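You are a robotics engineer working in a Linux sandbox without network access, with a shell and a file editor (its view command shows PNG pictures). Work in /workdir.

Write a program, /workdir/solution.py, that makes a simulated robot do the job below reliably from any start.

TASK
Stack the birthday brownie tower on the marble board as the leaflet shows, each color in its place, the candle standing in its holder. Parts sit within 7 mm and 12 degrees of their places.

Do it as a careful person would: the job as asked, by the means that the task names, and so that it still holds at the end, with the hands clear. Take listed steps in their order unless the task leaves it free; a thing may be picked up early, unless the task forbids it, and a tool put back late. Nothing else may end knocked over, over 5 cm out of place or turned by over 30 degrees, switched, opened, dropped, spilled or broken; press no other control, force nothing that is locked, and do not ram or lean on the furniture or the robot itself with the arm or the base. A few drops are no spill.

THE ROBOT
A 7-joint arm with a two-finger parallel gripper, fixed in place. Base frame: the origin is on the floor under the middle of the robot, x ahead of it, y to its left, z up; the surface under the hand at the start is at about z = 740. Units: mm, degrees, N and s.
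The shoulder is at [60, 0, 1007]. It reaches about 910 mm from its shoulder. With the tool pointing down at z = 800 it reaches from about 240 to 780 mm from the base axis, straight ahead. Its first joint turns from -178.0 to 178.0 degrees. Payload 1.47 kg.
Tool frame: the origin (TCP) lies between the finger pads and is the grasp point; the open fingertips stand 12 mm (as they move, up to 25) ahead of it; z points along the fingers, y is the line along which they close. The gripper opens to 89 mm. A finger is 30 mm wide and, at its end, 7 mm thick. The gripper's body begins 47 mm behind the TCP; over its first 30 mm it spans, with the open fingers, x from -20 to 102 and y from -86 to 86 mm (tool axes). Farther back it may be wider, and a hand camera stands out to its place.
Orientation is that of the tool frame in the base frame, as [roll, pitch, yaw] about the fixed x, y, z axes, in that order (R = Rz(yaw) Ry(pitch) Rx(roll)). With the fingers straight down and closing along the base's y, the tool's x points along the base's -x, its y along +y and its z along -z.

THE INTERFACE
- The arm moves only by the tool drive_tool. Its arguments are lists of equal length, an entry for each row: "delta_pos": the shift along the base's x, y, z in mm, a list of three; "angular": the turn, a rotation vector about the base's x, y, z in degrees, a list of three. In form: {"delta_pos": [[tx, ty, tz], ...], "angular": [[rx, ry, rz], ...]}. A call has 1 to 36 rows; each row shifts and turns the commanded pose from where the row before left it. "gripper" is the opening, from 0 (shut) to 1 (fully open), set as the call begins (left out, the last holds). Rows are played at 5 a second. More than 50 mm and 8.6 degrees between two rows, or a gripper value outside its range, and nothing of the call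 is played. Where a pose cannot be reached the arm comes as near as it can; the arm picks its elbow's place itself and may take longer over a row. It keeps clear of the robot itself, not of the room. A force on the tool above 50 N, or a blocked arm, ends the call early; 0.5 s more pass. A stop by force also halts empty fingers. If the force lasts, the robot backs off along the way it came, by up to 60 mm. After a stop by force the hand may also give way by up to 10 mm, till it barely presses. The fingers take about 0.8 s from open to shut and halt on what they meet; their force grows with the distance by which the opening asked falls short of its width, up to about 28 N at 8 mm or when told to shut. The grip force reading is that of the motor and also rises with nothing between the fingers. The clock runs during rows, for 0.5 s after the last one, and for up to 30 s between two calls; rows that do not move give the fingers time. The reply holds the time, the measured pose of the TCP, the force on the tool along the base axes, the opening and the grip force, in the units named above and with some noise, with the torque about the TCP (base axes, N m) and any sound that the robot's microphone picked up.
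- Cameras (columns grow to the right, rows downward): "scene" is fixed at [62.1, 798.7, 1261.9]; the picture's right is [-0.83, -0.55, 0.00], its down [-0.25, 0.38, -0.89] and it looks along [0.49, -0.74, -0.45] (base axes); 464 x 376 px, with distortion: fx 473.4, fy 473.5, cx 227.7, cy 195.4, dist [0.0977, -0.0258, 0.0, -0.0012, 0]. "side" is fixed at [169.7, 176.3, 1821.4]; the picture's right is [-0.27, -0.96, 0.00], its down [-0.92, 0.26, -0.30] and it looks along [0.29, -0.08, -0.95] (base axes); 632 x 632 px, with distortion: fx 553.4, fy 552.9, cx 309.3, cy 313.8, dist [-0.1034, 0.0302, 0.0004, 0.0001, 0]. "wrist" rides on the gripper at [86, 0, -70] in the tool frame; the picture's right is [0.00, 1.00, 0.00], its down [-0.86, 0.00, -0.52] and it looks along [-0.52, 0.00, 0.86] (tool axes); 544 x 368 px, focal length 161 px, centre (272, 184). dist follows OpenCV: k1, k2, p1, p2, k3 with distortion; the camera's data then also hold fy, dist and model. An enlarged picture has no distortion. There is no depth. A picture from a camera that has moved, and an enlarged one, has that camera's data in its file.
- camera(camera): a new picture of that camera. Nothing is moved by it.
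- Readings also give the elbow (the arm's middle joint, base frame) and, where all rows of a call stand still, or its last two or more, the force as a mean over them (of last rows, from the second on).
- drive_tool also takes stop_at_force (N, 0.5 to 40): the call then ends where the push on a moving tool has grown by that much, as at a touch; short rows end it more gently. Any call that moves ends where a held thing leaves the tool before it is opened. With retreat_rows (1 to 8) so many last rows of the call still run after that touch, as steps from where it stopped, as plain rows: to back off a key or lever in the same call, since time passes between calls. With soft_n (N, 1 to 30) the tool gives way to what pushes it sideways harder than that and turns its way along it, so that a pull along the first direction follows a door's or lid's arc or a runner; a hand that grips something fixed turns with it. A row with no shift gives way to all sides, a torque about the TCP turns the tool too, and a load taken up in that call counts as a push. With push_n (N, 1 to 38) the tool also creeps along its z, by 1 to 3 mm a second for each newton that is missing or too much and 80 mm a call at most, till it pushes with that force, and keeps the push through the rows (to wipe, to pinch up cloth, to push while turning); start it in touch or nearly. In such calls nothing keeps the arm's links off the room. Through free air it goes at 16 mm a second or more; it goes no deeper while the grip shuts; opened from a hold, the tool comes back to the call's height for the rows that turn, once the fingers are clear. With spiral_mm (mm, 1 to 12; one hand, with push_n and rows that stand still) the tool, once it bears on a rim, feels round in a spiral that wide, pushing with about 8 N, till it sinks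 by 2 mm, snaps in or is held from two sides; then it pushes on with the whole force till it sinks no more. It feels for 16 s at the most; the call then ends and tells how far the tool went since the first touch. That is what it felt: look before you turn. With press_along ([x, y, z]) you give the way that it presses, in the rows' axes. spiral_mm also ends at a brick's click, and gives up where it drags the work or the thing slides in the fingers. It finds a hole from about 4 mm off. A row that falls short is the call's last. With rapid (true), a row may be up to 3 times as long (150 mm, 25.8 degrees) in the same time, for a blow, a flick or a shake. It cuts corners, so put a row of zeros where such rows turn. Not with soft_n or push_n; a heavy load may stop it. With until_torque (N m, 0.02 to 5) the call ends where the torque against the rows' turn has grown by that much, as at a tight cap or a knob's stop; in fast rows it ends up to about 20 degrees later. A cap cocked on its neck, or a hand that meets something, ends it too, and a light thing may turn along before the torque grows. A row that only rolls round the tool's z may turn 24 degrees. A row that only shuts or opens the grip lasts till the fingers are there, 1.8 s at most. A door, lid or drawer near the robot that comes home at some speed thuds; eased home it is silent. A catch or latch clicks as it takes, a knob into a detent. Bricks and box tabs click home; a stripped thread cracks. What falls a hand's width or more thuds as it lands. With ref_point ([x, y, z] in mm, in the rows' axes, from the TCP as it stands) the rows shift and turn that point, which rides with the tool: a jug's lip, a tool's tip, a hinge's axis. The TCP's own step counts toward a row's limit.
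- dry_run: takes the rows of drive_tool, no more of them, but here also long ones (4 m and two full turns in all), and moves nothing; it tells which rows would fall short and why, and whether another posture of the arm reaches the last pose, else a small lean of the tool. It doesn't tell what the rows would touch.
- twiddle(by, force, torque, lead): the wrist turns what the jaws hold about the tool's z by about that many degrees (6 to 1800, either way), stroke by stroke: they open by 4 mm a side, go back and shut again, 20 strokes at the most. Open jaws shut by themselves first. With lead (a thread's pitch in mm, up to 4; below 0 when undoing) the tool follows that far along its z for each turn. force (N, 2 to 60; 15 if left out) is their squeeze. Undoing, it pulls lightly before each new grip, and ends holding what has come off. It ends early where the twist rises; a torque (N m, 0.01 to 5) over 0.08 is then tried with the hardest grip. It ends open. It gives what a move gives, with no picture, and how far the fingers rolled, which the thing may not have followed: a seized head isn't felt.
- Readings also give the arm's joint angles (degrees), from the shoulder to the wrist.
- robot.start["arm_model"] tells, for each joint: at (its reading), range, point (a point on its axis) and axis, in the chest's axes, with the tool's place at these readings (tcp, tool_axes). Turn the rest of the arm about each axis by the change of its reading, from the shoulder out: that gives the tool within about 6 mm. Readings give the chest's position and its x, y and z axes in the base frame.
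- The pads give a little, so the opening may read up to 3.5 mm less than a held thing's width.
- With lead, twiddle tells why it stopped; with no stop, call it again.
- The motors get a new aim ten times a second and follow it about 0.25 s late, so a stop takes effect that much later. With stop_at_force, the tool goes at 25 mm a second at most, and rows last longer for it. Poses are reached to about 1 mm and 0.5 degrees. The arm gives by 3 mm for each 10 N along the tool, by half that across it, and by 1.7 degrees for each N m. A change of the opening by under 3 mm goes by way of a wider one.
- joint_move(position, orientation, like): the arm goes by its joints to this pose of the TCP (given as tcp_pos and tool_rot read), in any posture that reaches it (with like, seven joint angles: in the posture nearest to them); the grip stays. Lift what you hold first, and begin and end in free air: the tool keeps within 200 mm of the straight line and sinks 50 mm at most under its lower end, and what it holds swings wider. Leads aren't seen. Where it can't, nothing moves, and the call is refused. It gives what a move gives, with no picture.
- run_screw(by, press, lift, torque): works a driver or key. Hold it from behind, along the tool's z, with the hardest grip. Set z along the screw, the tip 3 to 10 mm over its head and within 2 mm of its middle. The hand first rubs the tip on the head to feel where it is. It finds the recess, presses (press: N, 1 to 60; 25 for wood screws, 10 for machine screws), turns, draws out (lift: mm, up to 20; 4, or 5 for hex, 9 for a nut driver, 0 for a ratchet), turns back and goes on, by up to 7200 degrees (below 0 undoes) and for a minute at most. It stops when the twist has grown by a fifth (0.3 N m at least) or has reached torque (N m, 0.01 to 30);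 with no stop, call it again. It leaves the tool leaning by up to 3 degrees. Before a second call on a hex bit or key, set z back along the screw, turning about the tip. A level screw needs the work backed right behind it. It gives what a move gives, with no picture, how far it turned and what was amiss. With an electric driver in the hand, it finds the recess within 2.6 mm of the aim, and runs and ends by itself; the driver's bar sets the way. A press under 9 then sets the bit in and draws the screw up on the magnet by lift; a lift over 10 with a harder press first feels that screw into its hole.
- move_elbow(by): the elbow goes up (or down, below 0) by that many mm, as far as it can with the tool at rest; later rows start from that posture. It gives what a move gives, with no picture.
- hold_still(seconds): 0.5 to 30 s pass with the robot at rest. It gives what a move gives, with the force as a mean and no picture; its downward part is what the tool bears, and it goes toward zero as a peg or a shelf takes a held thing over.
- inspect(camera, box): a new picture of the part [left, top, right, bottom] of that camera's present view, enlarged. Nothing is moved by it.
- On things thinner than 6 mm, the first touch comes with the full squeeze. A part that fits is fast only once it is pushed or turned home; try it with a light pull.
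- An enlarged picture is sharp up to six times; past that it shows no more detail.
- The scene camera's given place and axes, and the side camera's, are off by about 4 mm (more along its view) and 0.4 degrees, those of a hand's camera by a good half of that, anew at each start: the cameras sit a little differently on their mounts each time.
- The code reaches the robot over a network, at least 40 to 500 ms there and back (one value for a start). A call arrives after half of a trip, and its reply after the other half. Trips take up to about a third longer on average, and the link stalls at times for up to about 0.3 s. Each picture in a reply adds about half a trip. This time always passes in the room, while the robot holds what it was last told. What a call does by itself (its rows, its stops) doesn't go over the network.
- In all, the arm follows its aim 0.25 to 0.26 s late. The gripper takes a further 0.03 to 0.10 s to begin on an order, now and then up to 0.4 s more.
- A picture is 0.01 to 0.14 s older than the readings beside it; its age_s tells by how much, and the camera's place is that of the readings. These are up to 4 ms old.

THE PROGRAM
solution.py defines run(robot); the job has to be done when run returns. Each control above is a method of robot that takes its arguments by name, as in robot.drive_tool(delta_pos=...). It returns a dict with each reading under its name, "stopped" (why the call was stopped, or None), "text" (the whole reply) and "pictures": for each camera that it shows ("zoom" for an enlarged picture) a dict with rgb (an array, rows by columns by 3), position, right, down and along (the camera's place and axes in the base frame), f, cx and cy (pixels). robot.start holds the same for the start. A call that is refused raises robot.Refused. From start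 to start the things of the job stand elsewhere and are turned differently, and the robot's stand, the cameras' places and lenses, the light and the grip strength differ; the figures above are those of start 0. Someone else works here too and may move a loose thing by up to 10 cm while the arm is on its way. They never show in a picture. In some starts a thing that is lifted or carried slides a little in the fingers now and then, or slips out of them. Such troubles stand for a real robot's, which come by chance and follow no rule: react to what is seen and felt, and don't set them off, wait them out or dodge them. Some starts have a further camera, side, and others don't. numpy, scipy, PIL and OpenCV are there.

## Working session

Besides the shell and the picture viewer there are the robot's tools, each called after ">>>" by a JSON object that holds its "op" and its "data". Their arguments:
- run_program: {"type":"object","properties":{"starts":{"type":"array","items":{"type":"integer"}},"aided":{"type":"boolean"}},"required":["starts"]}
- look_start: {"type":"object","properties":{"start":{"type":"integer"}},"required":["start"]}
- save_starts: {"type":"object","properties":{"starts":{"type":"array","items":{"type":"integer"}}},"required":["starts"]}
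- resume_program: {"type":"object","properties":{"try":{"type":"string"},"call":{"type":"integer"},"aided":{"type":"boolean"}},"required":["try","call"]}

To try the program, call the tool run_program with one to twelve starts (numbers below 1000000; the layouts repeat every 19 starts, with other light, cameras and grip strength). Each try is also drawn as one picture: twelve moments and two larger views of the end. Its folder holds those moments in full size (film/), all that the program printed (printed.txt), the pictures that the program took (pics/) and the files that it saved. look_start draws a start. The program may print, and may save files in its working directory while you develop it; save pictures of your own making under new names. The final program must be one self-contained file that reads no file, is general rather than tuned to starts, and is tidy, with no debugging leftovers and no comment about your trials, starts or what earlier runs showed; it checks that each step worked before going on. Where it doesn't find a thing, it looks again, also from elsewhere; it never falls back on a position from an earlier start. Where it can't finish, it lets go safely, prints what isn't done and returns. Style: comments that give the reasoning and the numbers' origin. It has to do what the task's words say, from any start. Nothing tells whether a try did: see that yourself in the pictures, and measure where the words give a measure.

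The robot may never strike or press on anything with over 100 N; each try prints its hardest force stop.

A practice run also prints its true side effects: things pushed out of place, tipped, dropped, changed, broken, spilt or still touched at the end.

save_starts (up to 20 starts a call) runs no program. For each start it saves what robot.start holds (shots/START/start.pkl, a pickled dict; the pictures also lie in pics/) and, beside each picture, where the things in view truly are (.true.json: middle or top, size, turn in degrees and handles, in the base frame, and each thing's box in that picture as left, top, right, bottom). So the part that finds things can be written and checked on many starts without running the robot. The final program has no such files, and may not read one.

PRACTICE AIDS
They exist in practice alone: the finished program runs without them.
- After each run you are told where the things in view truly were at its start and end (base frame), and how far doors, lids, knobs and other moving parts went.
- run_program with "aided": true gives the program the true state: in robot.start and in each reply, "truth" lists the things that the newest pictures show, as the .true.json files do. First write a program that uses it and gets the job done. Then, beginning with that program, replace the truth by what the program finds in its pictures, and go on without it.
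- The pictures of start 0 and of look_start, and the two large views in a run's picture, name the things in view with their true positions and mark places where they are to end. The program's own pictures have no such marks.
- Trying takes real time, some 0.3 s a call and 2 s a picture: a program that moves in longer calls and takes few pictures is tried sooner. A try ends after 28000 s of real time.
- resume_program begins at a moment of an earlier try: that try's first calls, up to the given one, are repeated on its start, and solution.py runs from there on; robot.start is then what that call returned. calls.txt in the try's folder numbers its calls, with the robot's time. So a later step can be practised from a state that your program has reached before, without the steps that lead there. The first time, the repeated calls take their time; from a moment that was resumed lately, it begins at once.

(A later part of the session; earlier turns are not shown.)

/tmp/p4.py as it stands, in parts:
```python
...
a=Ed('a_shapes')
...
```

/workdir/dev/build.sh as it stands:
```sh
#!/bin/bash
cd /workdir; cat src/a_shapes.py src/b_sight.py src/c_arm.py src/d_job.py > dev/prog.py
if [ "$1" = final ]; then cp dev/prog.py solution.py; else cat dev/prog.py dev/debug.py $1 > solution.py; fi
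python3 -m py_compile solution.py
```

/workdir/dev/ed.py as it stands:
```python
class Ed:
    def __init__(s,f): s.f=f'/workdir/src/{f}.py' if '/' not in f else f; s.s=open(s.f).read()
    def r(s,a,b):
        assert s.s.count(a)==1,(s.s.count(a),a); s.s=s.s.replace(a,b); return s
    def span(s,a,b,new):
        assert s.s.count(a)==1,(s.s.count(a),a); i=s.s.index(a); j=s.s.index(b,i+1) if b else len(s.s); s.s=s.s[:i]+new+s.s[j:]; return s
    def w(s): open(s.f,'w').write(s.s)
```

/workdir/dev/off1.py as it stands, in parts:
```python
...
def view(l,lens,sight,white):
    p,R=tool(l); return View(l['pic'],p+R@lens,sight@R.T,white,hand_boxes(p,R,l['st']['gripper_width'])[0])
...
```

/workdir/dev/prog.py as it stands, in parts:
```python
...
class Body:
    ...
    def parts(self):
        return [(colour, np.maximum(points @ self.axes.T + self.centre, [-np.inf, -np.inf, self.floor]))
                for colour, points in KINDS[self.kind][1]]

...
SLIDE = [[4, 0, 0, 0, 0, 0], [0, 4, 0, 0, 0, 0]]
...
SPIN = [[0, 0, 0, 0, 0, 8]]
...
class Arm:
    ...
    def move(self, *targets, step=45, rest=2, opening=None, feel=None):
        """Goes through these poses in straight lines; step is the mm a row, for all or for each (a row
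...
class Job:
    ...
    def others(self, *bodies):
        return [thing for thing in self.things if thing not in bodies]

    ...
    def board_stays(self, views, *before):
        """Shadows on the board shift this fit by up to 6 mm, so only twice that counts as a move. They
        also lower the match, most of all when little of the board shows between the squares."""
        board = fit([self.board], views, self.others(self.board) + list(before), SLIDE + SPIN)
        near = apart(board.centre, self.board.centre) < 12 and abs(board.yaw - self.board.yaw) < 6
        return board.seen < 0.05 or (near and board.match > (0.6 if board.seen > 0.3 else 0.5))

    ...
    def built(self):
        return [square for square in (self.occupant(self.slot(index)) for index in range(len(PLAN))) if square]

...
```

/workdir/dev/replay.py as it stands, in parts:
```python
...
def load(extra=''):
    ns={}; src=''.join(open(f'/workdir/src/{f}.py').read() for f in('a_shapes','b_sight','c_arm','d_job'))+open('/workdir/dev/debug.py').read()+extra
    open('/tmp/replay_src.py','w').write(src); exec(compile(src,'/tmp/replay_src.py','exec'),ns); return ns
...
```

```bash
cd /workdir && cat src/b_sight.py
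```

```text
# ---------------------------------------------------------------- sight

# Colours, taken relative to the board's white paper so that light and colour cast drop out:
# u = log(red / green), v = log(green / blue), light = log(red). Each limit lies midway
# between the colours it parts (table u -0.17, v -0.14; parchment 0.05, 0.15; fudge 0.11 to
# 0.36, up to 0.2; blondie and wood 0.2, 0.4; red 0.5 and more, 0; pink 0.6, -0.3; candle
# -0.4 and less in both). A pixel has the colour where all the margins are above zero.
COLOURS = {
    "brown": lambda u, v, light: (u - 0.08, 0.47 - u, v + 0.12, (-0.5 - light) / 4,
                                  0.6 * u + 0.035 - v + 0.1 * np.clip(-1.3 - light, 0, 2)),
    "yellow": lambda u, v, light: (u - 0.09, 0.5 - u, v - 0.23, v - 0.6 * u - 0.1),
    "red": lambda u, v, light: (u - 0.45, v + 0.17),
    "white": lambda u, v, light: (u + v + 0.15, 0.1 - u, 0.085 - v, (light + 1.1) / 4),
    "pink": lambda u, v, light: (u - 0.22, -0.1 - v),
    "blue": lambda u, v, light: ((-0.55 - u - v) / 2,),
    "table": lambda u, v, light: (-0.15 - u - v, u + v + 0.6),
    "dark": lambda u, v, light: ((-1.3 - light) / 8,),
}
SOFTNESS = 0.04     # about the grain of u and v in dark places
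BURNT = 248         # from here on a channel may be clipped: 255, less the grain

# Ways in which a fit may shift (first three) and turn a body, each with its first step.
SLIDE = [[4, 0, 0, 0, 0, 0], [0, 4, 0, 0, 0, 0]]
RISE = [[0, 0, 4, 0, 0, 0]]
SPIN = [[0, 0, 0, 0, 0, 8]]
TIP = [[0, 0, 0, 8, 0, 0], [0, 0, 0, 0, 8, 0]]


class View:
    """A picture with its camera's place. The camera's axes are the rows right, down, along."""

    def __init__(self, picture, position, axes, white, hand=()):
        self.rgb = cv2.GaussianBlur(picture["rgb"].astype(np.float32), (0, 0), 0.8)
        self.position, self.axes = position, axes
        self.white = paper_colour(self) if white is None else white
        self.hand = [CORNERS * half @ turned.T + centre for centre, turned, half in hand]
        self.f = picture["f"]
        self.middle = np.array([picture["cx"], picture["cy"]]) - 0.5    # pixel centres are at whole numbers
        self.maps = {}

    def project(self, points):
        local = (points - self.position) @ self.axes.T
        return local[..., :2] / np.maximum(local[..., 2:], 1.0) * self.f + self.middle

    def cast(self, pixels, level):
        """Where the rays through these pixels meet a level plane."""
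        rays = np.c_[(pixels - self.middle) / self.f, np.ones(len(pixels))] @ self.axes
        return self.position + rays * ((level - self.position[2]) / rays[:, 2:])

    def distance(self, point):
        return np.linalg.norm(point - self.position)

    def scale(self, point):
        """Pixels to the mm at this point."""
        return self.f / max((point - self.position) @ self.axes[2], 20.0)

    def sample(self, image, points):
        """The image's values where these points show; 0 outside the picture."""
        pixels = self.project(points)
        return map_coordinates(image, [pixels[..., 1], pixels[..., 0]], order=1)

    def logs(self):
        """Maps of u, v and light. A burnt-out channel is brighter than it shows, so it is raised to what the
        others suggest: all that is so bright is white, yellow (u = v / 2) or pink (u = -2 v)."""
        red, green, blue = np.moveaxis(np.log((self.rgb + 4) / (self.white + 4)), 2, 0).astype(np.float32)
        burnt = self.rgb > BURNT
        np.maximum(green, blue, out=green, where=burnt[..., 1])
        v = green - blue
        np.maximum(red, green + np.maximum(v / 2, -2 * v), out=red, where=burnt[..., 0])
        return red - green, v, red

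    def colour(self, name):
        """+1 where a pixel has that colour, -1 where it has not, 0 where that can't be told."""
        if name not in self.maps:
            votes = self.maps[name] = np.clip(np.min(COLOURS[name](*self.logs()), axis=0) / SOFTNESS, -1, 1)
            # With green burnt out, all that lacks a fifth of the paper's blue may be yellower than it shows.
            creamy = (self.rgb[..., 1] > BURNT) & (self.rgb[..., 2] < min(BURNT, 0.8 * self.white[2]))
            if name in ("white", "yellow"):
                votes[creamy & (votes > 0 if name == "white" else votes < 0)] = 0
        return self.maps[name]

    def cover(self, solids, margin=0.0):
        """Mask of the pixels that these convex solids cover, widened by a margin in mm."""
        mask = np.zeros(self.rgb.shape[:2], np.uint8)
        for points in solids:
            # What lies behind the camera is cut off, 10 mm in front of the lens.
            depth = (points - self.position) @ self.axes[2] - 10
            i, j = np.nonzero((depth[:, None] > 0) & (depth <= 0))
            cuts = points[i] + (points[j] - points[i]) * (depth[i] / (depth[i] - depth[j]))[:, None]
            points = np.vstack([points[depth > 0], cuts])
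            if len(points):
                hull = cv2.convexHull(np.rint(self.project(points)).astype(np.int32))
                cv2.fillConvexPoly(mask, hull, 1)
                cv2.polylines(mask, [hull], True, 1, int(np.clip(2 * margin * self.scale(points.mean(axis=0)), 1, 60)))
        return mask > 0

    def evidence(self, name, others, body=None):
        """The colour's map, cleared where it says nothing about the body: on the hand, on
        other things of that colour, and where things in front may hide it."""
        def in_front(other):
            nearer = self.distance(other.centre) < self.distance(body.centre)
            return other.top > body.bottom + 4 and (nearer or other.bottom > body.top - 4)

        votes = self.colour(name).copy()
        fronts = [other for other in others if body is not None and in_front(other)]
        hidden = self.cover([points for other in fronts for _, points in other.parts()], 1)
        votes[hidden] = np.maximum(votes[hidden], 0)
        explained = np.zeros(votes.shape, bool)
        printed = body is None or body.kind not in PINS     # the leaflet shows all, but the pins only as specks
        for other in sorted(others, key=lambda other: (other.bottom // 12, -self.distance(other.centre))):
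            for colour, points in other.parts():
                if colour == name or (printed and other.kind == "leaflet"):
                    explained |= self.cover([points], 2)
                else:
                    explained &= ~self.cover([points])
        votes[explained & (votes > 0)] = 0
        votes[self.cover(self.hand, 0.3)] = 0
        return votes


class Window:
    """The part of a view round one body, resampled so that every fit costs about the same."""
    SIZE = 160

    def __init__(self, view, body, others, margin):
        self.view = view
        self.colours = sorted({colour for colour, _ in KINDS[body.kind][1]})
        pixels = view.project(body.points)
        limit = view.rgb.shape[1::-1]
        low, high = np.clip(pixels.min(axis=0), 0, limit), np.clip(pixels.max(axis=0), 0, limit)
        span = max(high - low) + 2 * margin * view.scale(body.centre)
        self.corner, self.zoom = (low + high - span) / 2, self.SIZE / span
        warp = np.c_[np.eye(2), -self.corner] * self.zoom
        self.votes = np.dstack([cv2.warpAffine(view.evidence(name, others, body), warp, (self.SIZE, self.SIZE))
                                for name in self.colours])
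        self.area = max(self.paint(body).sum(), 100.0)

    def paint(self, body):
        """The body as it would show, a layer for each colour, the nearer parts on top."""
        canvas = np.zeros(self.votes.shape, np.uint8)
        parts = body.parts()
        if len(self.colours) > 1:
            parts.sort(key=lambda part: -self.view.distance(part[1].mean(axis=0)))
        for colour, points in parts:
            sixteenths = (self.view.project(points) - self.corner) * self.zoom * 16
            cv2.fillConvexPoly(canvas, cv2.convexHull(sixteenths.astype(np.int32)),
                               [255 * (name == colour) for name in self.colours], cv2.LINE_AA, 4)
        return canvas * np.float32(1 / 255)

    def score(self, body):
        return np.vdot(self.paint(body), self.votes) / self.area

    def tally(self, body):
        """Areas: coloured inside the outline, in sight inside it, coloured just outside it."""
        inside = self.paint(body)
        reach = 2 * int(max(2, 6 * self.view.scale(body.centre) * self.zoom)) + 1
        whole = inside.sum(axis=2)
        ring = (cv2.dilate(whole, np.ones((reach, reach))) - whole)[..., None]
        coloured = np.maximum(self.votes, 0)
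        return np.sum([inside * coloured, inside * abs(self.votes), ring * coloured], axis=(1, 2, 3)) / self.area


def fit(guesses, views, others, freedoms, margin=15, stiffness=0.001):
    """Moves a body, from the most promising of these guesses, till its outline best covers its colour
    in all the views. It searches about the margin (mm); the stiffness keeps it where the views can't tell."""
    windows = [Window(view, guesses[0], others, margin) for view in views]
    freedoms = np.array(freedoms, float)

    def settle(guess, size, fineness):
        def placed(steps):
            return guess.moved(*np.split(steps @ freedoms, 2))

        def cost(steps):
            body = placed(steps)
            return stiffness * steps @ steps - np.mean([window.score(body) for window in windows])

        steps = np.zeros(len(freedoms))
        for spread in size:     # a fresh simplex gets the search out of a narrow valley
            simplex = steps + spread * np.vstack([np.zeros_like(steps), np.eye(len(steps))])
            best = minimize(cost, steps, method="Nelder-Mead",
                            options={"initial_simplex": simplex, "xatol": fineness, "fatol": 1.0})
            steps = best.x
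        return best.fun, placed(steps)

    if len(guesses) > 1:
        guesses = [min((settle(guess, [1.5], 0.15) for guess in guesses), key=lambda outcome: outcome[0])[1]]
    body = settle(guesses[0], [1.0, -0.4], 0.02)[1]
    coloured, in_sight, spilt = np.transpose([window.tally(body) for window in windows])
    body.match, body.seen = coloured.sum() / (in_sight.sum() + spilt.sum() + 1e-6), in_sight.max()
    return body


def crust_side(square, views, others):
    """Above 0 if the crust is on the square's own upper face, below 0 if it is on the opposite
    one. The darkest third of a crust is a net of cracks, in pieces of 20 mm and more across;
    that of any other face is specks, in clumps of less than 15 mm."""
    steps = np.arange(-17, 17.1, 0.5)
    votes = []
    for view, side in itertools.product(views, (1, -1)):
        middle = square.along(side * HIGH / 2)
        face = middle + steps[:, None, None] * square.axes[:, 0] + steps[:, None] * square.axes[:, 1]
        frontal = side * square.axes[:, 2] @ (view.position - middle) > 0.55 * view.distance(middle)
        if frontal and view.sample(view.evidence(square.parts()[0][0], others, square), face).mean() > 0.5:
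            dark = cv2.morphologyEx(view.sample(view.logs()[2], face), cv2.MORPH_BLACKHAT, np.ones((9, 9)))
            pieces = cv2.connectedComponentsWithStats(np.uint8(dark >= np.percentile(dark, 70)))[2]
            *_, width, height, area = pieces[1:].T
            votes.append(side * (np.average(np.hypot(width, height) / 2, weights=area) - 17.5))
    return np.mean(votes or [0])


def wick_side(candle, views):
    """Above 0 if the wick is at the candle's own upper end. That end tapers over about 2.5 mm against
    1 mm at the foot, and beyond it the wick stands out from what lies 1.5 mm to either side."""
    step = 0.25
    levels, offsets = np.arange(20, 35.5, step), np.arange(-3.5, 3.6, step)
    vote = 0.0
    for view, side in itertools.product(views, (1, -1)):
        across = np.cross(candle.axes[:, 2], candle.centre - view.position)
        end = candle.along(side * levels[:, None])[:, None] + offsets[:, None] * across / np.linalg.norm(across)
        width = (view.sample(view.colour("blue"), end) > 0).mean(axis=1)
        light = view.sample(view.logs()[2], end[levels > 31.5]).mean(axis=0)
        ridge = abs(light[6:-6] - (light[:-12] + light[12:]) / 2)[2:-2].max()
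        vote += side * (step * np.sum((width > 0.25) & (width < 0.75)) + 3 * ridge)
    return vote


def level_grid(xs, ys, level):
    """An array of points in a level plane, by x and y."""
    return np.stack(np.meshgrid(xs, ys, float(level), indexing="ij"), -1)[:, :, 0]


def peaks(views, colours, others, size, levels):
    """Yields the places where all views show a patch of these colours, best first."""
    cell = 3.0
    grid = level_grid(np.arange(330, 1000, cell), np.arange(-620, 620, cell), 0)    # as far as the arm reaches
    votes = [np.max([view.evidence(name, others) for name in colours], axis=0).clip(0) for view in views]
    width = int(size / cell) | 1
    layers = []
    for level in levels:
        total = sum(cv2.remap(vote, view.project(grid + Z * level).astype(np.float32), None, cv2.INTER_LINEAR)
                    for view, vote in zip(views, votes))
        patch = cv2.blur(total, (width, width))
        if "white" in colours:
            patch -= 0.7 * cv2.blur(total, (33, 33))    # white that goes on for 100 mm is glare
        # Rays through like things in a row also meet in the air, so the lower place counts more.
        layers.append(patch / len(views) * (1 - 0.001 * (level - levels[0])))
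    layers = np.array(layers)
    while layers.max() > 0.5 / len(views):
        k, i, j = np.unravel_index(layers.argmax(), layers.shape)
        yield grid[i, j] + Z * levels[k]
        layers[:, np.linalg.norm(grid - grid[i, j], axis=2) < 30] = -1


def find_board(views, table):
    """About where the board is: a white square frame, 210 mm across, with no white just outside it."""
    cell = 4.0
    grid = level_grid(np.arange(250, 1000, cell), np.arange(-450, 450, cell), table + 18)
    white = sum(view.sample(view.evidence("white", []), grid) for view in views)
    offsets = (np.moveaxis(np.indices((81, 81)), 0, 2) - 40) * cell
    outcomes = []
    for yaw in range(-45, 45, 5):
        ring = abs(offsets @ turn(Z * yaw)[:2, :2]).max(axis=2)
        frame, outside = (ring > 82) & (ring < 102), (ring > 108) & (ring < 118)
        score = cv2.filter2D(white, -1, frame / frame.sum() - outside / outside.sum(), borderType=cv2.BORDER_CONSTANT)
        outcomes.append((score.max(), yaw, score.argmax()))
    _, yaw, index = max(outcomes)
    return Body("board", grid.reshape(-1, 3)[index] - Z * 9, turn(Z * yaw))


def grid_marks():
    """Points on the gold outlines and the directions across them, in the board's frame."""
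    cells, sides = (-PITCH, 0, PITCH), (-CELL / 2, CELL / 2)
    marks = np.array([(a + side, b + step, 9)
                      for a, b, side, step in itertools.product(cells, cells, sides, range(-16, 17, 8))])
    return np.vstack([marks, marks[:, [1, 0, 2]]]), np.repeat([X, Y], len(marks), axis=0)


def find_marks(view, board):
    """Finds the gold outlines near where the board should have them: (which marks, pixels)."""
    marks, across = grid_marks()
    offsets = np.arange(-16, 16.01, 0.25)
    lines = marks[:, None] + across[:, None] * offsets[:, None]
    gold = view.logs()[1]
    gold[view.cover(view.hand, 3)] = np.nan
    profile = np.mean([view.sample(gold, (lines + np.cross(across, Z)[:, None] * step) @ board.axes.T + board.centre)
                       for step in (-3, -1.5, 0, 1.5, 3)], axis=0)
    # A line is yellower than the paper 2 mm to either side of it.
    ridge = np.nan_to_num(profile - np.maximum(np.roll(profile, 8, 1), np.roll(profile, -8, 1))).clip(0)
    ridge[:, abs(offsets) > 14] = 0
    # Lines are only 10 mm apart, so all of one direction first vote on a common shift.
    for group in (across[:, 0] == 1, across[:, 1] == 1):
        common = offsets[np.convolve(ridge[group].sum(axis=0), np.hanning(13), "same").argmax()]
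        ridge[group] *= abs(offsets - common) < 4
    found = ridge.max(axis=1) > max(0.012, 0.2 * np.percentile(ridge.max(axis=1), 80))
    weights = (ridge - 0.3 * ridge.max(axis=1, keepdims=True)).clip(0)[found]
    spots = marks[found] + across[found] * (weights @ offsets / weights.sum(axis=1))[:, None]
    return found, view.project(spots @ board.axes.T + board.centre)


def paper_colour(view, board=None):
    """The colour of the paper on the empty board, which stands for white. Till the board is found, or
    if it is burnt out, the table tells it: the paper is 2.12, 1.79 and 1.54 times as bright in red,
    green and blue, and the table makes up more than the bluest quarter of a wide view."""
    if board:
        spots = level_grid(np.arange(-70, 71, 7), np.arange(-70, 71, 7), 9) @ board.axes.T + board.centre
        paper = np.array([np.median(view.sample(view.rgb[..., k], spots)) for k in range(3)])
        if paper.max() < BURNT:
            return paper
    pixels = view.rgb[view.rgb.max(axis=2) < BURNT]
    blueness = pixels[:, 2] - pixels[:, 0]
    return np.median(pixels[blueness >= np.percentile(blueness, 75)], axis=0) * [2.12, 1.79, 1.54]
```

```bash
cd /workdir && cat src/a_shapes.py src/c_arm.py
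```

```text
"""Stacks the birthday brownie tower on the marble board, with holder and candle.

The program keeps a model of everything on the table as simple solids. It places each
solid by fitting its outline to the colours in the pictures, plans the hand's way against
the same solids, and always does the first step of the leaflet that the model shows as
not done. So a thing that was moved or has slipped is simply found and fetched again.

Units: mm, degrees, N. A pose of the hand is [x, y, z, yaw, tilt]: at yaw 0 the fingers
close along y with the camera on the far side, and tilt swings the fingertips towards
the camera's side. The line of closing is always level.
"""
import collections
import copy
import heapq
import itertools
from contextlib import suppress
from functools import partial

import cv2
import numpy as np
from scipy.ndimage import map_coordinates
from scipy.optimize import least_squares, minimize
from scipy.spatial.transform import Rotation

X, Y, Z = np.eye(3)
CORNERS = np.array(list(itertools.product((-1.0, 1.0), repeat=3)))


class Mishap(Exception):
    """A step did not turn out as planned; the text says what was seen or felt."""


# ---------------------------------------------------------------- geometry

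def turn(vector):
    """Rotation matrix of a rotation vector in degrees."""
    return cv2.Rodrigues(np.radians(np.asarray(vector, float)))[0]


def attitude(yaw, tilt):
    return turn(Z * yaw) @ turn(Y * -tilt) @ np.diag([1.0, -1.0, -1.0])


def heading(yaw):
    return turn(Z * yaw)[:, 0]


def bearing(vector):
    return np.degrees(np.arctan2(vector[1], vector[0]))


def wrap(angle, period=360):
    return (angle + period / 2) % period - period / 2


def raised(pose, height):
    return pose + [0, 0, height, 0, 0]


def apart(a, b):
    """Level distance between two points."""
    return np.hypot(a[0] - b[0], a[1] - b[1])


def block(half, bevel=0.0, level=0.0):
    """Corner points of a block with bevelled edges."""
    return np.vstack([CORNERS * (np.array(half) - bevel * (1 - axis)) for axis in (X, Y, Z)]) + Z * level


def lathe(*rings):
    """Points of a convex round solid, from (radius, level) pairs."""
    return np.array([heading(a) * radius + Z * level for radius, level in rings for a in range(0, 360, 20)])


def gap(ours, theirs):
    """Least gap between two lists of boxes (centre, axes, half size), by separating axes."""
    pairs = np.indices((len(ours), len(theirs))).reshape(2, -1)
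    (ca, ra, ha), (cb, rb, hb) = ([np.array(field)[index] for field in zip(*boxes)]
                                  for boxes, index in zip((ours, theirs), pairs))
    rows_a, rows_b = ra.transpose(0, 2, 1), rb.transpose(0, 2, 1)
    crossed = np.cross(rows_a[:, :, None], rows_b[:, None]).reshape(-1, 9, 3)
    axes = np.concatenate([rows_a, rows_b, crossed], axis=1)
    length = np.linalg.norm(axes, axis=2)
    room = (abs(axes @ (cb - ca)[..., None]) - abs(axes @ ra) @ ha[..., None] - abs(axes @ rb) @ hb[..., None])[..., 0]
    return np.where(length > 0.01, room / (length + 1e-9), -np.inf).max(axis=1).min()


# ---------------------------------------------------------------- the things

# Sizes of the kit, as measured in enlarged pictures.
SIDE, HIGH = 42.0, 28.0         # a square
PITCH, CELL = 57.0, 47.0        # the gold outlines on the board
SQUARE_HALF = (SIDE / 2, SIDE / 2, HIGH / 2)
SQUARE = block((20.5, 20.5, 13.6), bevel=1.8)   # its rounded, lumpy outline shows a little smaller
PLAIN = ("fudge", "blondie", "red")
SQUARES = (*PLAIN, "iced")
PINS = ("holder", "candle")
SINK = {"holder": 15.0, "candle": 12.0}         # the peg's length, and the depth of the holder's bore
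REST = {"holder": 56.0, "candle": 90.0}         # the least lean at which it lies still; the holder on peg and flange

# For each kind: half its size, and its convex parts with their colours. The origin is the
# middle and z is up. The holder's flange has its underside at the origin.
KINDS = {
    "fudge": (SQUARE_HALF, [("brown", SQUARE)]),
    "blondie": (SQUARE_HALF, [("yellow", SQUARE)]),
    "red": (SQUARE_HALF, [("red", SQUARE)]),
    "iced": (SQUARE_HALF, [("brown", SQUARE), ("white", block((20, 20, 0.3), level=13.4))]),
    "holder": ((11, 11, 15), [("pink", lathe((0.6, -15), (2, -10), (2, 0))),
                              ("pink", lathe((10.4, 0), (10.4, 2.5))),
                              ("pink", lathe((6.5, 2.5), (6.5, 15)))]),
    "candle": ((3.5, 3.5, 30), [("blue", lathe((2.5, -30), (3.3, -29), (3.3, 25.5), (1, 30)))]),
    "hole": ((3.7, 3.7, 0), [("dark", lathe((3.7, 0)))]),
    "stand": ((50, 20, 11), [("yellow", block((50, 20, 11)))]),
    "board": ((105, 105, 9), [("white", block((105, 105, 9)))]),
    # An A3 card that leans back by 30 degrees on a folded foot; its box takes in all behind it.
    "leaflet": ((80, 210, 148.5), [("white", np.array([(x, y, z) for y in (-210, 210)
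                                                       for x, z in ((-80, -148.5), (-80, 148.5), (80, -56))]))]),
}

# The leaflet's steps 2 to 6 in their order: kind, steps of the grid away from the robot
# and to its left, layer.
PLAN = [("fudge", 0, 0, 0),
        ("blondie", 1, 0, 0), ("blondie", -1, 0, 0), ("blondie", 0, 1, 0), ("blondie", 0, -1, 0),
        ("fudge", 1, 1, 0), ("fudge", 1, -1, 0), ("fudge", -1, 1, 0), ("fudge", -1, -1, 0),
        ("fudge", 0.5, 0.5, 1), ("red", 0.5, -0.5, 1), ("fudge", -0.5, -0.5, 1), ("red", -0.5, 0.5, 1),
        ("iced", 0, 0, 2)]


class Body:
    """A thing of some kind at some place."""

    def __init__(self, kind, centre, axes=np.eye(3), floor=-np.inf):
        self.kind, self.centre, self.axes = kind, np.array(centre, float), axes
        self.half = np.array(KINDS[kind][0], float)
        self.floor = floor      # what is below this level is stuck in a hole, out of sight
        self.match = 0.0        # of the last fit: overlap of outline and colour, 0 to 1
        self.seen = 0.0         # of the last fit: the share of the outline that the best view had in sight
        self.sure = False       # whether it is known how it lies

    def moved(self, shift, spin=(0, 0, 0)):
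        other = copy.copy(self)
        other.centre, other.axes = self.centre + shift, turn(spin) @ self.axes
        return other

    def relative(self, position, axes):
        """The body in the frame of a tool at that place."""
        return Body(self.kind, axes.T @ (self.centre - position), axes.T @ self.axes)

    def become(self, other):
        vars(self).update(vars(other))

    def parts(self):
        return [(colour, np.maximum(points @ self.axes.T + self.centre, [-np.inf, -np.inf, self.floor]))
                for colour, points in KINDS[self.kind][1]]

    @property
    def points(self):
        return np.vstack([points for _, points in self.parts()])

    def along(self, level):
        """The point on its own upright axis at this level."""
        return self.centre + self.axes[:, 2] * level

    @property
    def mouth(self):
        """The middle of its upper face."""
        return self.along(self.half[2])

    @property
    def box(self):
        return self.centre, self.axes, self.half

    @property
    def top(self):
        return self.centre[2] + abs(self.axes[2]) @ self.half

    @property
    def bottom(self):
        return max(2 * self.centre[2] - self.top, self.floor)

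    @property
    def yaw(self):
        return bearing(self.axes[:, 0])

    @property
    def lean(self):
        """Angle from upright."""
        return np.degrees(np.arccos(np.clip(self.axes[2, 2], -1, 1)))


# ---------------------------------------------------------------- the hand

ASKEW = 0.4     # the sine of the angle up to which closing pads surely swivel a thing into line


def fingertip(width):
    """How far the fingertips stand ahead of the TCP at this opening; they move on an arc."""
    return np.interp(width, [0, 12, 42, 50, 60, 89], [25, 25.3, 24, 23.2, 21.2, 12.5])


def upright_tilt(load):
    """The tool's tilt at which a load, given in the tool's frame, stands upright."""
    up = load.axes[:, 2]
    return np.degrees(np.arctan2(up[0], -up[2]))


def plantable(load):
    """Whether a pin that is held like this can be planted: it lies square to the pads, its foot stands
    clear of them, and righting it tilts neither the camera nor the forearm down to the table."""
    foot, up = load.along(-load.half[2]), load.axes[:, 2]
    clear = min(([x, 0, fingertip(12)] - foot) @ up for x in (-15, 15))
    return clear > SINK[load.kind] - 2 and abs(up[1]) < ASKEW and -35 < upright_tilt(load) < 67


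def hand_boxes(position, axes, width):
    """The hand as boxes, measured in side views: those that the wrist camera can see, and those behind it."""
    tip, inner = fingertip(width), width / 2
    finger = [(15, 0, 7, tip - 42, tip),            # blade
              (10, 0, 14, tip - 42, tip - 7.5),     # rib on its back
              (15, 2, 22, tip - 55, tip - 30),      # knuckle
              (15, 6, 45, -47, tip - 50)]           # link
    spans = [((-x, side * (inner + y0), z0), (x, side * (inner + y1), z1))
             for x, y0, y1, z0, z1 in finger for side in (1, -1)]
    spans.append(((-20, -45, -55), (20, 45, -38)))  # palm
    elbows = 55 + 0.35 * width
    behind = [((-10, -elbows, -85), (10, elbows, -35)),     # the links' outer joints
              ((-38, -52, -280), (38, 52, -55)),            # body and wrist
              ((-57, -18, -125), (108, 18, -58))]           # the camera on its stalk, and a box opposite
    return [[(position + axes @ np.mean(span, axis=0), axes, abs(np.subtract(*span)) / 2) for span in group]
            for group in (spans, behind)]


# ---------------------------------------------------------------- the arm

class Arm:
    """Moves the hand through poses and takes its pictures."""
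    OPEN = 89.0
    HOME = np.array([430.0, 0.0, 1020.0, 0.0, 0.0])

    def __init__(self, robot):
        self.robot, self.state = robot, robot.start
        picture = robot.start["pictures"]["wrist"]
        # The wrist camera in the tool's frame; calibrating corrects both.
        self.lens = self.axes.T @ (picture["position"] - self.position)
        self.sight = Rotation.from_matrix(self.camera_axes(picture) @ self.axes).as_matrix()
        self.white = {}
        self.aim, self.aim_axes = np.r_[self.position, 0, 0], self.axes     # the commanded pose, from which rows count

    @staticmethod
    def camera_axes(picture):
        return np.array([picture["right"], picture["down"], picture["along"]])

    @property
    def position(self):
        return np.array(self.state["tcp_pos"], float)

    @property
    def axes(self):
        return Rotation.from_euler("xyz", self.state["tool_rot"], degrees=True).as_matrix()

    @property
    def width(self):
        return self.state["gripper_width"]

    @property
    def wound(self):
        """Where two joints turn about nearly the same line, 1 and 3 or 5 and 7, they creep in
        opposite ways, till one of them is at its end."""
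        angles = self.state["joint angles"]
        return abs(angles[2]) > 60 or abs(angles[4]) > 90

    @staticmethod
    def stretched(pose):
        """Whether the wrist, 250 mm behind the TCP, is in the last 10 mm of its reach from the
        shoulder, where the joints may not follow a small step."""
        return np.linalg.norm(pose[:3] - attitude(*pose[3:])[:, 2] * 250 - [60, 0, 1007]) > 717

    def unfold(self):
        """Goes home, to the posture with the elbow up and joints 1, 3, 5 and 7 in the middle."""
        self.state = self.robot.joint_move(position=self.HOME[:3].tolist(), orientation=[180, 0, 0],
                                           like=[0, -20, 0, 130, 0, 70, 0])
        self.aim, self.aim_axes = self.HOME.copy(), attitude(0, 0)

    def waypoints(self, targets, step, swing):
        poses = [self.aim]
        for target, length in zip(targets, np.broadcast_to(step, len(targets))):
            change = target - poses[-1]
            count = int(np.ceil(max(np.linalg.norm(change[:3]) / length, np.linalg.norm(change[3:]) / swing, 1)))
            poses += list(poses[-1] + change * np.arange(1, count + 1)[:, None] / count)
        return poses[1:]

    def rows(self, poses):
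        axes = [self.aim_axes] + [attitude(*pose[3:]) for pose in poses]
        turns = Rotation.from_matrix([after @ before.T for before, after in zip(axes, axes[1:])])
        return {"delta_pos": np.diff([self.aim] + poses, axis=0)[:, :3].tolist(),
                "angular": turns.as_rotvec(degrees=True).tolist()}

    def can_reach(self, targets):
        return not self.robot.dry_run(**self.rows(self.waypoints(targets, 150, 30)[:36])).get("would fall short")

    def move(self, *targets, step=45, rest=2, opening=None, feel=None):
        """Goes through these poses in straight lines; step is the mm a row, for all or for each (a row
        may have 50 mm and 8.6 degrees). With feel (N) it stops at a touch and then returns True."""
        poses = self.waypoints(targets, step, 8)
        poses += [(poses or [self.aim])[-1]] * rest     # the arm follows late and needs these rows to settle
        options = {} if opening is None else {"gripper": opening / self.OPEN}
        if feel:
            options["stop_at_force"] = feel
        for first in range(0, len(poses), 36):
            batch = poses[first:first + 36]
            self.state = self.robot.drive_tool(**self.rows(batch), **options)
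            self.aim, self.aim_axes = batch[-1].copy(), attitude(*batch[-1][3:])
            stopped = self.state["stopped"]
            if stopped:
                touched = feel and "as was asked" in stopped
                self.take_aim(batch[0][3], keep_line=touched)
                if touched:
                    return True
                raise Mishap(stopped)
        # After a fast move the arm stays up to 4 mm from its aim; a slow one brings it within 1 mm.
        if np.linalg.norm(self.position - self.aim[:3]) > 10 or "out of reach" in self.state["text"]:
            self.take_aim(self.aim[3])
            raise Mishap("the arm fell short of its goal")
        return False

    def take_aim(self, yaw, keep_line=False):
        """After a stop the commanded pose is known only from the readings."""
        if keep_line:
            self.aim[2] = self.position[2]
            return
        self.state = self.robot.hold_still(seconds=0.5)
        self.aim_axes = self.axes
        yaw += wrap(bearing(self.axes[:, 1]) + 90 - yaw)
        fingers = self.axes[:, 2]
        self.aim = np.r_[self.position, yaw, np.degrees(np.arctan2(fingers @ heading(yaw), -fingers[2]))]

    def grip(self, opening):
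        self.move(rest=1, opening=opening)

    def look(self, point=None, radius=None, camera="wrist"):
        """A new view, enlarged to show about this radius (mm) round the point."""
        def view_of(picture):
            if camera == "wrist":
                place = self.position + self.axes @ self.lens, self.sight @ self.axes.T
            else:
                place = picture["position"], self.camera_axes(picture)
            return View(picture, *place, self.white.get(camera), hand_boxes(self.position, self.axes, self.width)[0])

        if point is None:
            return view_of(self.robot.camera(camera=camera)["pictures"][camera])
        whole = view_of(self.robot.start["pictures"][camera])
        size = np.array(whole.rgb.shape[1::-1])
        half = size / 2 * np.clip(radius * whole.scale(point) / (size[1] / 2), 1 / 6, 1)    # sharp up to six times
        middle = np.clip(whole.project(point), half, size - half)
        box = [int(round(edge)) for edge in (*(middle - half), *(middle + half))]
        return view_of(self.robot.inspect(camera=camera, box=box)["pictures"]["zoom"])

    def facing(self, point, yaw, tilt, distance, ahead=8):
        """The pose that has the point at this distance from the camera, so many degrees
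        above the picture's middle, where the fingers don't hide it."""
        ray = self.sight[2] * np.cos(np.radians(ahead)) - self.sight[1] * np.sin(np.radians(ahead))
        return np.r_[point - attitude(yaw, tilt) @ (self.lens + ray * distance), yaw, tilt]
```

```bash
cd /workdir && cat /tmp/v10.py; cat dev/shift.py; ls runs | tail -20; cat dev/score.py; tail -5 ends/*.txt | tail -30
```

```text
import pickle,numpy as np
A=pickle.load(open('/tmp/v9.pkl','rb'))
N=[a for a in A if a[2]==0]; M=[a for a in A if a[2]>0]
r=np.vstack([a[6] for a in N]); r=r[r[:,1]>=.2]; print(len(N),len(r),'normal lowest',r[np.argsort(r[:,0])[:8]].round(2).tolist(),'max shift',np.sort(r[:,2])[-5:].round(1))
bad=lambda r:((r[:,1]>=.2)&((r[:,0]<.75)|(r[:,2]>12))).sum()
print('normal bad counts',np.bincount([bad(a[6]) for a in N]))
for lim in (.5,.6):
    P=[a for a in M if a[4]<.05 or a[5] and a[3]>(lim if a[4]<=.3 else .6)]
    print(lim,len(M),len(P),[(a[2],round(float(a[3]),2),round(float(a[4]),2),len(a[6]),int(bad(a[6]))) for a in P])
print('squares alone miss (<2 bad), n>=2:',[(a[2],len(a[6]),int(bad(a[6]))) for a in M if len(a[6])>=2 and bad(a[6])<2])

# practice only: the model's board and riders are displaced after the n-th fetch, as if the real ones had been moved
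_SHIFTS = {1: ([-45, 40, 0], 8), 7: ([30, -50, 0], -10), 12: ([-20, 55, 0], 5), 16: ([-50, -30, 0], 12)}
_fetch2 = Job.fetch
def _shifted(self, *a, **k):
    _fetch2(self, *a, **k)
    self._n = getattr(self, '_n', 0) + 1
    if self._n in _SHIFTS:
        s, spin = _SHIFTS[self._n]; pivot = self.board.centre.copy()
        riders = [t for t in self.others(self.board) if t.kind in SQUARES + PINS and self.on_board(t)]
        for t in [self.board] + riders:
            t.become(t.moved(pivot + s + turn(Z * spin) @ (t.centre - pivot) - t.centre, Z * spin))
        _log('SHIFTED', self._n); print('shifted', self._n)
Job.fetch = _shifted
032_start202
033_start202
034_start206
034_start207
034_start208
034_start209
034_start210
034_start211
040_start209
040_start313
041_start209
042_start209
043_start120
043_start332
043_start8
044_start120
044_start205
045_start120
045_start205
046_start203
"""Scores end positions typed from run_program's output: ends/*.txt lines 'start: B x y yaw; F x y z yaw; ...'"""
import sys, numpy as np
PLAN=[("F",0,0,0),("Y",1,0,0),("Y",-1,0,0),("Y",0,1,0),("Y",0,-1,0),("F",1,1,0),("F",1,-1,0),("F",-1,1,0),("F",-1,-1,0),("F",.5,.5,1),("R",.5,-.5,1),("F",-.5,-.5,1),("R",-.5,.5,1),("I",0,0,2),("H",0,0,2.5)]
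wrap=lambda a,p:(a+p/2)%p-p/2
for f in sys.argv[1:]:
  for line in open(f):
    if ':' not in line: continue
    s,rest=line.split(':'); T=[(w.split()[0],np.array(w.split()[1:],float)) for w in rest.split(';') if w.strip()]
    b=T[0][1]; a=np.radians(wrap(b[3],90)); R=np.array([[np.cos(a),-np.sin(a),0],[np.sin(a),np.cos(a),0],[0,0,1]])
    d=[];an=[]
    for k,x,y,l in PLAN:
        p=b[:3]+R@[57*x,57*y,9+28*(l+.5)]
        t=min((v for n,v in T if n==k),key=lambda v:np.linalg.norm(v[:3]-p))
        d.append(np.linalg.norm(t[:3]-p)); an.append(abs(wrap(t[3]-b[3],90))*(k!='H'))
    print(s,len(T),'max mm %.1f'%max(d),'max deg %.0f'%max(an),'OK' if max(d)<=7 and max(an)<=12 else 'FAIL',np.round(d,1).tolist())
201: B 582 2 749 -83; F 607 33 800 -84; Y 575 60 772 -174; Y 588 -54 772 -174; Y 525 -7 772 -84; Y 638 9 772 -84; F 583 1 772 -84; F 528 -61 772 -174; F 519 56 772 -84; F 558 -30 800 -84; R 552 30 800 -84; F 646 -51 772 -84; F 632 66 772 -84; R 612 -24 800 -174; I 581 4 828 -174; H 582 3 842 -117
202: B 629 18 749 -89; F 692 -36 772 2; Y 630 -37 772 -177; Y 626 73 772 2; Y 571 16 772 -88; Y 684 20 772 -88; F 630 18 772 -87; F 575 -41 772 -88; F 656 47 800 -87; F 570 76 772 -88; R 599 48 800 -88; F 602 -12 800 2; F 685 80 772 -87; R 658 -9 800 -178; I 629 18 828 -88; H 630 17 842 -32
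203: B 629 12 749 -86; F 691 -43 772 -86; Y 625 71 772 -175; Y 634 -46 772 4; Y 571 8 772 -86; Y 684 17 772 -86; F 682 77 772 -85; F 657 44 800 -86; F 605 -21 800 4; F 578 -51 772 -86; R 600 42 800 -86; F 630 12 772 -86; F 569 68 772 -85; R 660 -15 800 -176; I 628 12 828 -86; H 628 12 842 2
204: B 578 -6 749 -93; F 631 -69 772 -93; Y 582 50 772 -3; Y 574 -63 772 -93; Y 519 -2 772 -94; Y 636 -9 772 -93; F 578 -6 772 -93; F 610 21 800 -93; F 550 -34 800 -93; F 520 -62 772 -94; R 552 27 800 -93; F 641 51 772 -93; F 525 57 772 -93; R 604 -35 800 -3; I 580 -6 828 -93; H 581 -7 842 -162
205: B 618 20 749 -89; F 619 20 772 -90; Y 619 -39 772 0; Y 618 75 772 0; Y 559 20 772 -90; Y 673 20 772 -89; F 676 -40 772 -89; F 591 -9 800 -90; F 646 49 800 -90; F 561 80 772 -90; R 591 52 800 -90; F 676 81 772 -90; F 562 -40 772 -90; R 647 -8 800 0; I 617 20 828 -90; H 617 20 842 -30
```

```bash
cd /workdir && python3 /tmp/v10.py | cut -c1-2500; cat /tmp/v9.py
```

```text
113 569 normal lowest [[0.56, 0.27, 4.72], [0.73, 0.26, 4.35], [0.81, 0.24, 4.29], [0.82, 0.67, 4.3], [0.83, 0.89, 0.56], [0.84, 0.29, 8.87], [0.85, 0.26, 3.26], [0.85, 0.23, 2.03]] max shift [5.  5.6 7.6 8.4 8.9]
normal bad counts [111   2]
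0.5 565 77 [(20, 0.95, 0.56, 0, 0), (57, 0.86, 0.61, 2, 0), (20, 0.68, 0.35, 4, 3), (57, 0.69, 0.34, 7, 2), (20, 0.55, 0.2, 8, 5), (80, 0.65, 0.22, 9, 0), (20, 0.75, 0.28, 13, 10), (80, 0.55, 0.25, 13, 5), (100, 0.59, 0.21, 13, 6), (20, 0.95, 0.56, 0, 0), (57, 0.83, 0.63, 2, 0), (20, 0.65, 0.32, 4, 3), (57, 0.64, 0.36, 7, 3), (20, 0.6, 0.27, 8, 5), (40, 0.59, 0.28, 8, 5), (57, 0.69, 0.3, 8, 7), (80, 0.62, 0.22, 9, 0), (20, 0.75, 0.3, 13, 10), (80, 0.56, 0.26, 13, 5), (100, 0.56, 0.23, 13, 6), (20, 0.93, 0.56, 0, 0), (20, 0.65, 0.34, 4, 3), (57, 0.7, 0.33, 7, 3), (20, 0.56, 0.2, 8, 5), (57, 0.5, 0.16, 8, 3), (80, 0.62, 0.21, 9, 0), (20, 0.52, 0.22, 12, 12), (20, 0.72, 0.27, 13, 11), (80, 0.54, 0.26, 13, 5), (100, 0.58, 0.22, 13, 6), (20, 0.91, 0.36, 0, 0), (20, 0.6, 0.3, 4, 3), (40, 0.52, 0.29, 4, 3), (20, 0.53, 0.18, 8, 5), (80, 0.53, 0.19, 9, 0), (20, 0.68, 0.26, 13, 11), (20, 0.94, 0.57, 0, 0), (20, 0.63, 0.34, 3, 3), (40, 0.5, 0.29, 3, 3), (20, 0.64, 0.34, 4, 3), (80, 0.6, 0.21, 9, 0), (57, 0.69, 0.28, 10, 5), (80, 0.55, 0.25, 10, 5), (20, 0.71, 0.27, 13, 11), (80, 0.51, 0.27, 13, 5), (100, 0.56, 0.19, 13, 6), (20, 0.77, 0.26, 13, 11), (40, 0.56, 0.26, 13, 10), (20, 0.96, 0.6, 0, 0), (20, 0.65, 0.36, 3, 3), (40, 0.53, 0.29, 3, 3), (20, 0.6, 0.22, 7, 5), (20, 0.58, 0.2, 8, 5), (80, 0.58, 0.24, 9, 0), (100, 0.56, 0.21, 13, 6), (20, 0.96, 0.49, 0, 0), (57, 0.83, 0.57, 2, 0), (20, 0.61, 0.32, 3, 3), (20, 0.63, 0.31, 4, 3), (40, 0.52, 0.29, 4, 3), (20, 0.54, 0.23, 7, 5), (20, 0.52, 0.18, 8, 5), (80, 0.61, 0.2, 9, 0), (57, 0.69, 0.25, 10, 4), (80, 0.55, 0.23, 10, 4), (20, 0.71, 0.26, 13, 11), (20, 0.96, 0.56, 0, 0), (20, 0.66, 0.36, 3, 3), (40, 0.52, 0.29, 3, 3), (20, 0.66, 0.34, 4, 3), (57, 0.67, 0.36, 7, 4), (80, 0.59, 0.22, 9, 0), (57, 0.7, 0.29, 10, 6), (80, 0.57, 0.24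, 10, 4), (57, 0.53, 0.3, 13, 6), (80, 0.51, 0.29, 13, 5), (100, 0.56, 0.21, 13, 7)]
0.6 565 43 [(20, 0.95, 0.56, 0, 0), (57, 0.86, 0.61, 2, 0), (20, 0.68, 0.35, 4, 3), (57, 0.69, 0.34, 7, 2), (80, 0.65, 0.22, 9, 0), (20, 0.75, 0.28, 13, 10), (20, 0.95, 0.56, 0, 0), (57, 0.83, 0.63, 2, 0), (20, 0.65, 0.32, 4, 3), (57, 0.64, 0.36, 7, 3), (20, 0.6, 0.27, 8, 5), (57, 0.69, 0.3, 8, 7), (80, 0.62, 0.22, 9, 0), (20, 0.75, 0.3, 13, 10), (20, 0.93, 0.56, 0, 0), (20, 0.65, 0.34, 4, 3), (57, 0.7, 0.33, 7, 3), (80, 0.62, 0.21, 9, 0), (20, 0.72, 0.27, 13, 11), (20, 0.91, 0.36, 0, 0), (20, 0.6, 0.3, 4, 3), (20, 0.68, 0.26, 13, 11), (20, 0.94, 0.57, 0, 0), (20, 0.63, 0.34, 3, 3), (20, 0.64, 0.34, 4, 3), (80, 0.6, 0.21, 9, 0), (57, 0.69, 0.28, 10, 5), (20, 0.71, 0.27, 13, 11), (20, 0.77, 0.26, 13, 11), (20, 0.96, 0.6, 0, 0), (20, 0.65, 0.36, 3, 3), (20, 0.96, 0.49, 0, 0), (57, 0.83, 0.57, 2, 0), (20, 0.61, 0.32, 3, 3), (20, 0.63, 0.31, 4, 3), (80, 0.61, 0.2, 9, 0), (57, 0.69, 0.25, 10, 4), (20, 0.71, 0.26, 13, 11), (20, 0.96, 0.56, 0, 0), (20, 0.66, 0.36, 3, 3), (20, 0.66, 0.34, 4, 3), (57, 0.67, 0.36, 7, 4), (57, 0.7, 0.29, 10, 6)]
squares alone miss (<2 bad), n>=2: [(20, 2, 1), (40, 2, 1), (57, 2, 0), (80, 2, 0), (100, 2, 0), (40, 3, 0), (57, 3, 1), (80, 3, 0), (100, 3, 1), (57, 4, 0), (80, 4, 0), (100, 4, 1), (80, 5, 0), (100, 6, 1), (100, 7, 1), (80, 9, 0), (100, 9, 1), (20, 2, 1), (40, 2, 1), (57, 2, 0), (80, 2, 0), (100, 2, 0), (40, 3, 0), (57, 3, 0), (80, 3, 0), (100, 3, 1), (57, 4, 0), (80, 4, 0), (100, 4, 1), (80, 5, 0), (57, 6, 1), (80, 6, 1), (100, 7, 1), (80, 8, 1), (80, 9, 0), (100, 9, 1), (20, 2, 1), (40, 2, 1), (57, 2, 0), (80, 2, 0), (100, 2, 0), (40, 3, 0), (57, 3, 1), (80, 3, 0), (100, 3, 1), (57, 4, 0), (80, 4, 0), (100, 4, 1), (80, 5, 0), (100, 5, 0), (57, 6, 1), (80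, 6, 1), (100, 7, 1), (80, 9, 0), (100, 9, 1), (20, 2, 1), (40, 2, 1), (57, 2, 0), (80, 2, 0), (100, 2, 0), (40, 3, 0), (57, 3, 1), (80, 3, 0), (100, 3, 1), (57, 4, 0), (80, 4, 0), (100, 4, 1), (57, 5, 1), (80, 5, 0), (100, 5, 0), (57, 7, 1), (100, 7, 0), (80, 9, 0), (100, 9, 1), (20, 2, 1), (40, 2, 1), (57, 2, 0), (80, 2, 0), (100, 2, 0), (57, 3, 0), (80, 3, 1), (100, 3, 1), (57, 4, 0), (80, 4, 0), (100, 4, 1), (80, 5, 0), (80, 6, 1), (100, 6, 1), (100, 7, 1), (80, 9, 0), (100, 9, 1), (20, 2, 1), (40, 2, 1), (57, 2, 0), (80, 2, 0), (100, 2, 0), (57, 3, 0), (80, 3, 1), (100, 3, 1), (40, 4, 1), (57, 4, 1), (80, 4, 0), (100, 4, 0), (40, 5, 1), (80, 5, 1), (57, 6, 1), (80, 6, 1), (100, 6, 1), (57, 7, 1), (80, 7, 1), (100, 7, 0), (80, 8, 1), (100, 8, 1), (80, 9, 0), (100, 9, 0), (100, 10, 1), (20, 2, 1), (40, 2, 1), (57, 2, 0), (80, 2, 0), (100, 2, 0), (57, 3, 0), (80, 3, 1), (100, 3, 1), (57, 4, 0), (80, 4, 0), (100, 4, 1), (80, 5, 0), (80, 6, 1), (100, 6, 1), (100, 7, 0), (80, 9, 0), (100, 9, 1), (20, 2, 1), (40, 2, 1), (57, 2, 0), (80, 2, 0), (100, 2, 0), (57, 3, 0), (80, 3, 1), (100, 3, 1), (57, 4, 0), (80, 4, 0), (100, 4, 1), (80, 5, 0), (57, 6, 1), (80, 6, 0), (100, 7, 1), (80, 8, 1), (80, 9, 0), (100, 9, 1)]
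import sys; sys.path.insert(0,'/workdir/dev')
import numpy as np,pickle
from multiprocessing import Pool
def one(run):
    from replay import load
    from cache import get
    ns=load(); V,F=get(run,ns); rng=np.random.default_rng(1); R=[]
    for i,f in enumerate(F):
        if f['who']!='board_stays' or F[i-1]['who']!='measure_load': continue
        b=f['g'][0]; v=f['v'][0]; load_=f['o'][-1]; things=f['o'][:-1]+[b]
        v.hand=v.hand+[p for _,p in load_.parts()]
        on=lambda t: t is b or t.kind in ns['SQUARES'] and np.all(abs((t.centre-b.centre)@b.axes)[:2]<110)
        for d in (0,20,40,57,80,100):
            s=ns['heading'](rng.uniform(0,360))*d
            o=[t.moved(s) if on(t) else t for t in things]
            sq=[n for n,t in zip(o,things) if on(t) and t is not b]
            res=[]
            for q in sq:
                n=ns['_fit']([q],[v],[t for t in o if t is not q],ns['SLIDE']+ns['SPIN'])
                res.append((n.match,n.seen,np.linalg.norm(n.centre-q.centre)))
            g=o[-1]; n=ns['_fit']([g],[v],o[:-1],f['fr'])
            R.append((run,f['call'],d,n.match,n.seen,ns['apart'](n.centre,g.centre)<12 and abs(n.yaw-g.yaw)<6,np.array(res).reshape(-1,3)))
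    return R
with Pool(2) as p: A=sum(p.map(one,['026_start166','026_start169','026_start170','042_start209','030_start115','043_start8','040_start313','032_start202'],1),[])
pickle.dump(A,open('/tmp/v9.pkl','wb'))
```

```bash
cd /workdir && cat > /tmp/e1.py <<'EOF'
import sys; sys.path.insert(0,'/workdir/dev')
from ed import Ed
Ed('d_job').r('''    def board_stays(self, views, *before):
''','''    def board_stays(self, views):
''').r('''self.others(self.board) + list(before), SLIDE + SPIN)''','''self.others(self.board), SLIDE + SPIN)''').r('''    def refit(self, body, views, noise=0.0, rise=False):
''','''    def tower_stays(self, view, load):
        """Where the squares hide most of the board, it is they that show its move. One or two of
        them may fit badly just for being half hidden by the load."""
        view.hand += [points for _, points in load.parts()]
        astray = sum(not self.refit(square, [view], noise=np.inf) for square in self.built())
        return astray < 3 and self.board_stays([view])

    def refit(self, body, views, noise=0.0, rise=False):
''').r('''not self.board_stays([view], load):''','''not self.tower_stays(view, load):''').w()
EOF
python3 /tmp/e1.py && python3 - <<'EOF'
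import pickle,numpy as np
A=pickle.load(open('/tmp/v9.pkl','rb'))
N=[a for a in A if a[2]==0]
print(sorted((round(float(a[3]),2),round(float(a[4]),2),bool(a[5])) for a in N)[:12])
print([ (a[0],a[1]) for a in N if not a[5]])
EOF
grep -n "board_stays" src/d_job.py dev/*.py | grep -v "good\|prog.py"; dev/build.sh dev/shift.py
```

```text
[(0.61, 0.1, True), (0.63, 0.11, True), (0.63, 0.15, True), (0.64, 0.11, True), (0.65, 0.11, True), (0.65, 0.12, True), (0.68, 0.12, True), (0.69, 0.16, True), (0.69, 0.21, True), (0.7, 0.16, True), (0.72, 0.12, True), (0.72, 0.16, True)]
[]
src/d_job.py:153:        if not self.board_stays(views):
src/d_job.py:252:        if not self.board_stays(views):
src/d_job.py:284:    def board_stays(self, views):
src/d_job.py:296:        return astray < 3 and self.board_stays([view])
dev/cache.py:23:        board=[f['b'] for f in F if f['b'].kind=='board' and f['who']=='board_stays'][0]
```

>>> {"op": "run_program", "data": {"starts": [205], "aided": true}}

```text
start 205: the program ran to its end; ended at 851 s after 520 calls; force stops 0; side effects: none; picture: runs/047_start205/film.png
truly, at the start (base frame, mm): marble board middle [618.0, 20.0, 749.0], turned -89.0 degrees; fudge brownie middle [633.0, 266.0, 758.0], turned -81.0 degrees; blondie middle [557.0, -338.0, 758.0], turned -83.0 degrees; blondie middle [607.0, 409.0, 758.0], turned -78.0 degrees; blondie middle [473.0, -274.0, 758.0], turned -86.0 degrees; blondie middle [721.0, 208.0, 758.0], turned -83.0 degrees; fudge brownie middle [541.0, -193.0, 758.0], turned -81.0 degrees; fudge brownie middle [694.0, 351.0, 758.0], turned -78.0 degrees; fudge brownie middle [481.0, -346.0, 758.0], turned -83.0 degrees; fudge brownie middle [620.0, 338.0, 758.0],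 turned -76.0 degrees; red velvet square middle [490.0, -419.0, 758.0], turned -83.0 degrees; fudge brownie middle [708.0, 280.0, 758.0], turned -75.0 degrees; fudge brownie middle [549.0, -265.0, 758.0], turned -87.0 degrees; red velvet square middle [465.0, -201.0, 758.0], turned -83.0 degrees; iced square middle [646.0, 194.0, 758.0], turned -80.0 degrees; candle holder middle [703.0, -218.0, 762.0], turned -92.0 degrees
truly, at the end (base frame, mm): marble board middle [618.0, 20.0, 749.0], turned -89.0 degrees; fudge brownie middle [617.0, 21.0, 772.0], turned -90.0 degrees; blondie middle [619.0, -37.0, 772.0], turned 0.0 degrees; blondie middle [618.0, 76.0, 772.0], turned 0.0 degrees; blondie middle [562.0, 20.0, 772.0], turned -180.0 degrees; blondie middle [673.0, 20.0, 772.0], turned -90.0 degrees; fudge brownie middle [678.0, -37.0, 772.0], turned -179.0 degrees; fudge brownie middle [590.0, -8.0, 800.0], turned -89.0 degrees; fudge brownie middle [645.0, 49.0, 800.0], turned -89.0 degrees; fudge brownie middle [562.0, -40.0, 772.0], turned -90.0 degrees; red velvet square middle [589.0, 51.0, 800.0], turned -89.0 degrees; fudge brownie middle [675.0, 81.0, 772.0], turned -89.0 degrees; fudge brownie middle [557.0, 76.0, 772.0], turned -89.0 degrees; red velvet square middle [646.0, -8.0, 800.0], turned 0.0 degrees; iced square middle [616.0, 19.0, 828.0], turned -89.0 degrees; candle holder middle [616.0, 19.0, 842.0], turned -29.0 degrees
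shifted 1
Looking again (Mishap): the board is no longer where it was
shifted 7
Looking again (Mishap): the board is no longer where it was
Looking again (Mishap): a blondie square of the tower is out of place
shifted 12
Looking again (Mishap): the board is no longer where it was
shifted 16
Looking again (Mishap): the board is no longer where it was
The tower stands, with holder and candle.
off: 1.4 2.2 1.4 1.4 0.0 3.2 2.3 3.0 2.0 1.0 1.0 1.0 3.0 2.2 2.2
calls 519 t 850 cpu 50
```

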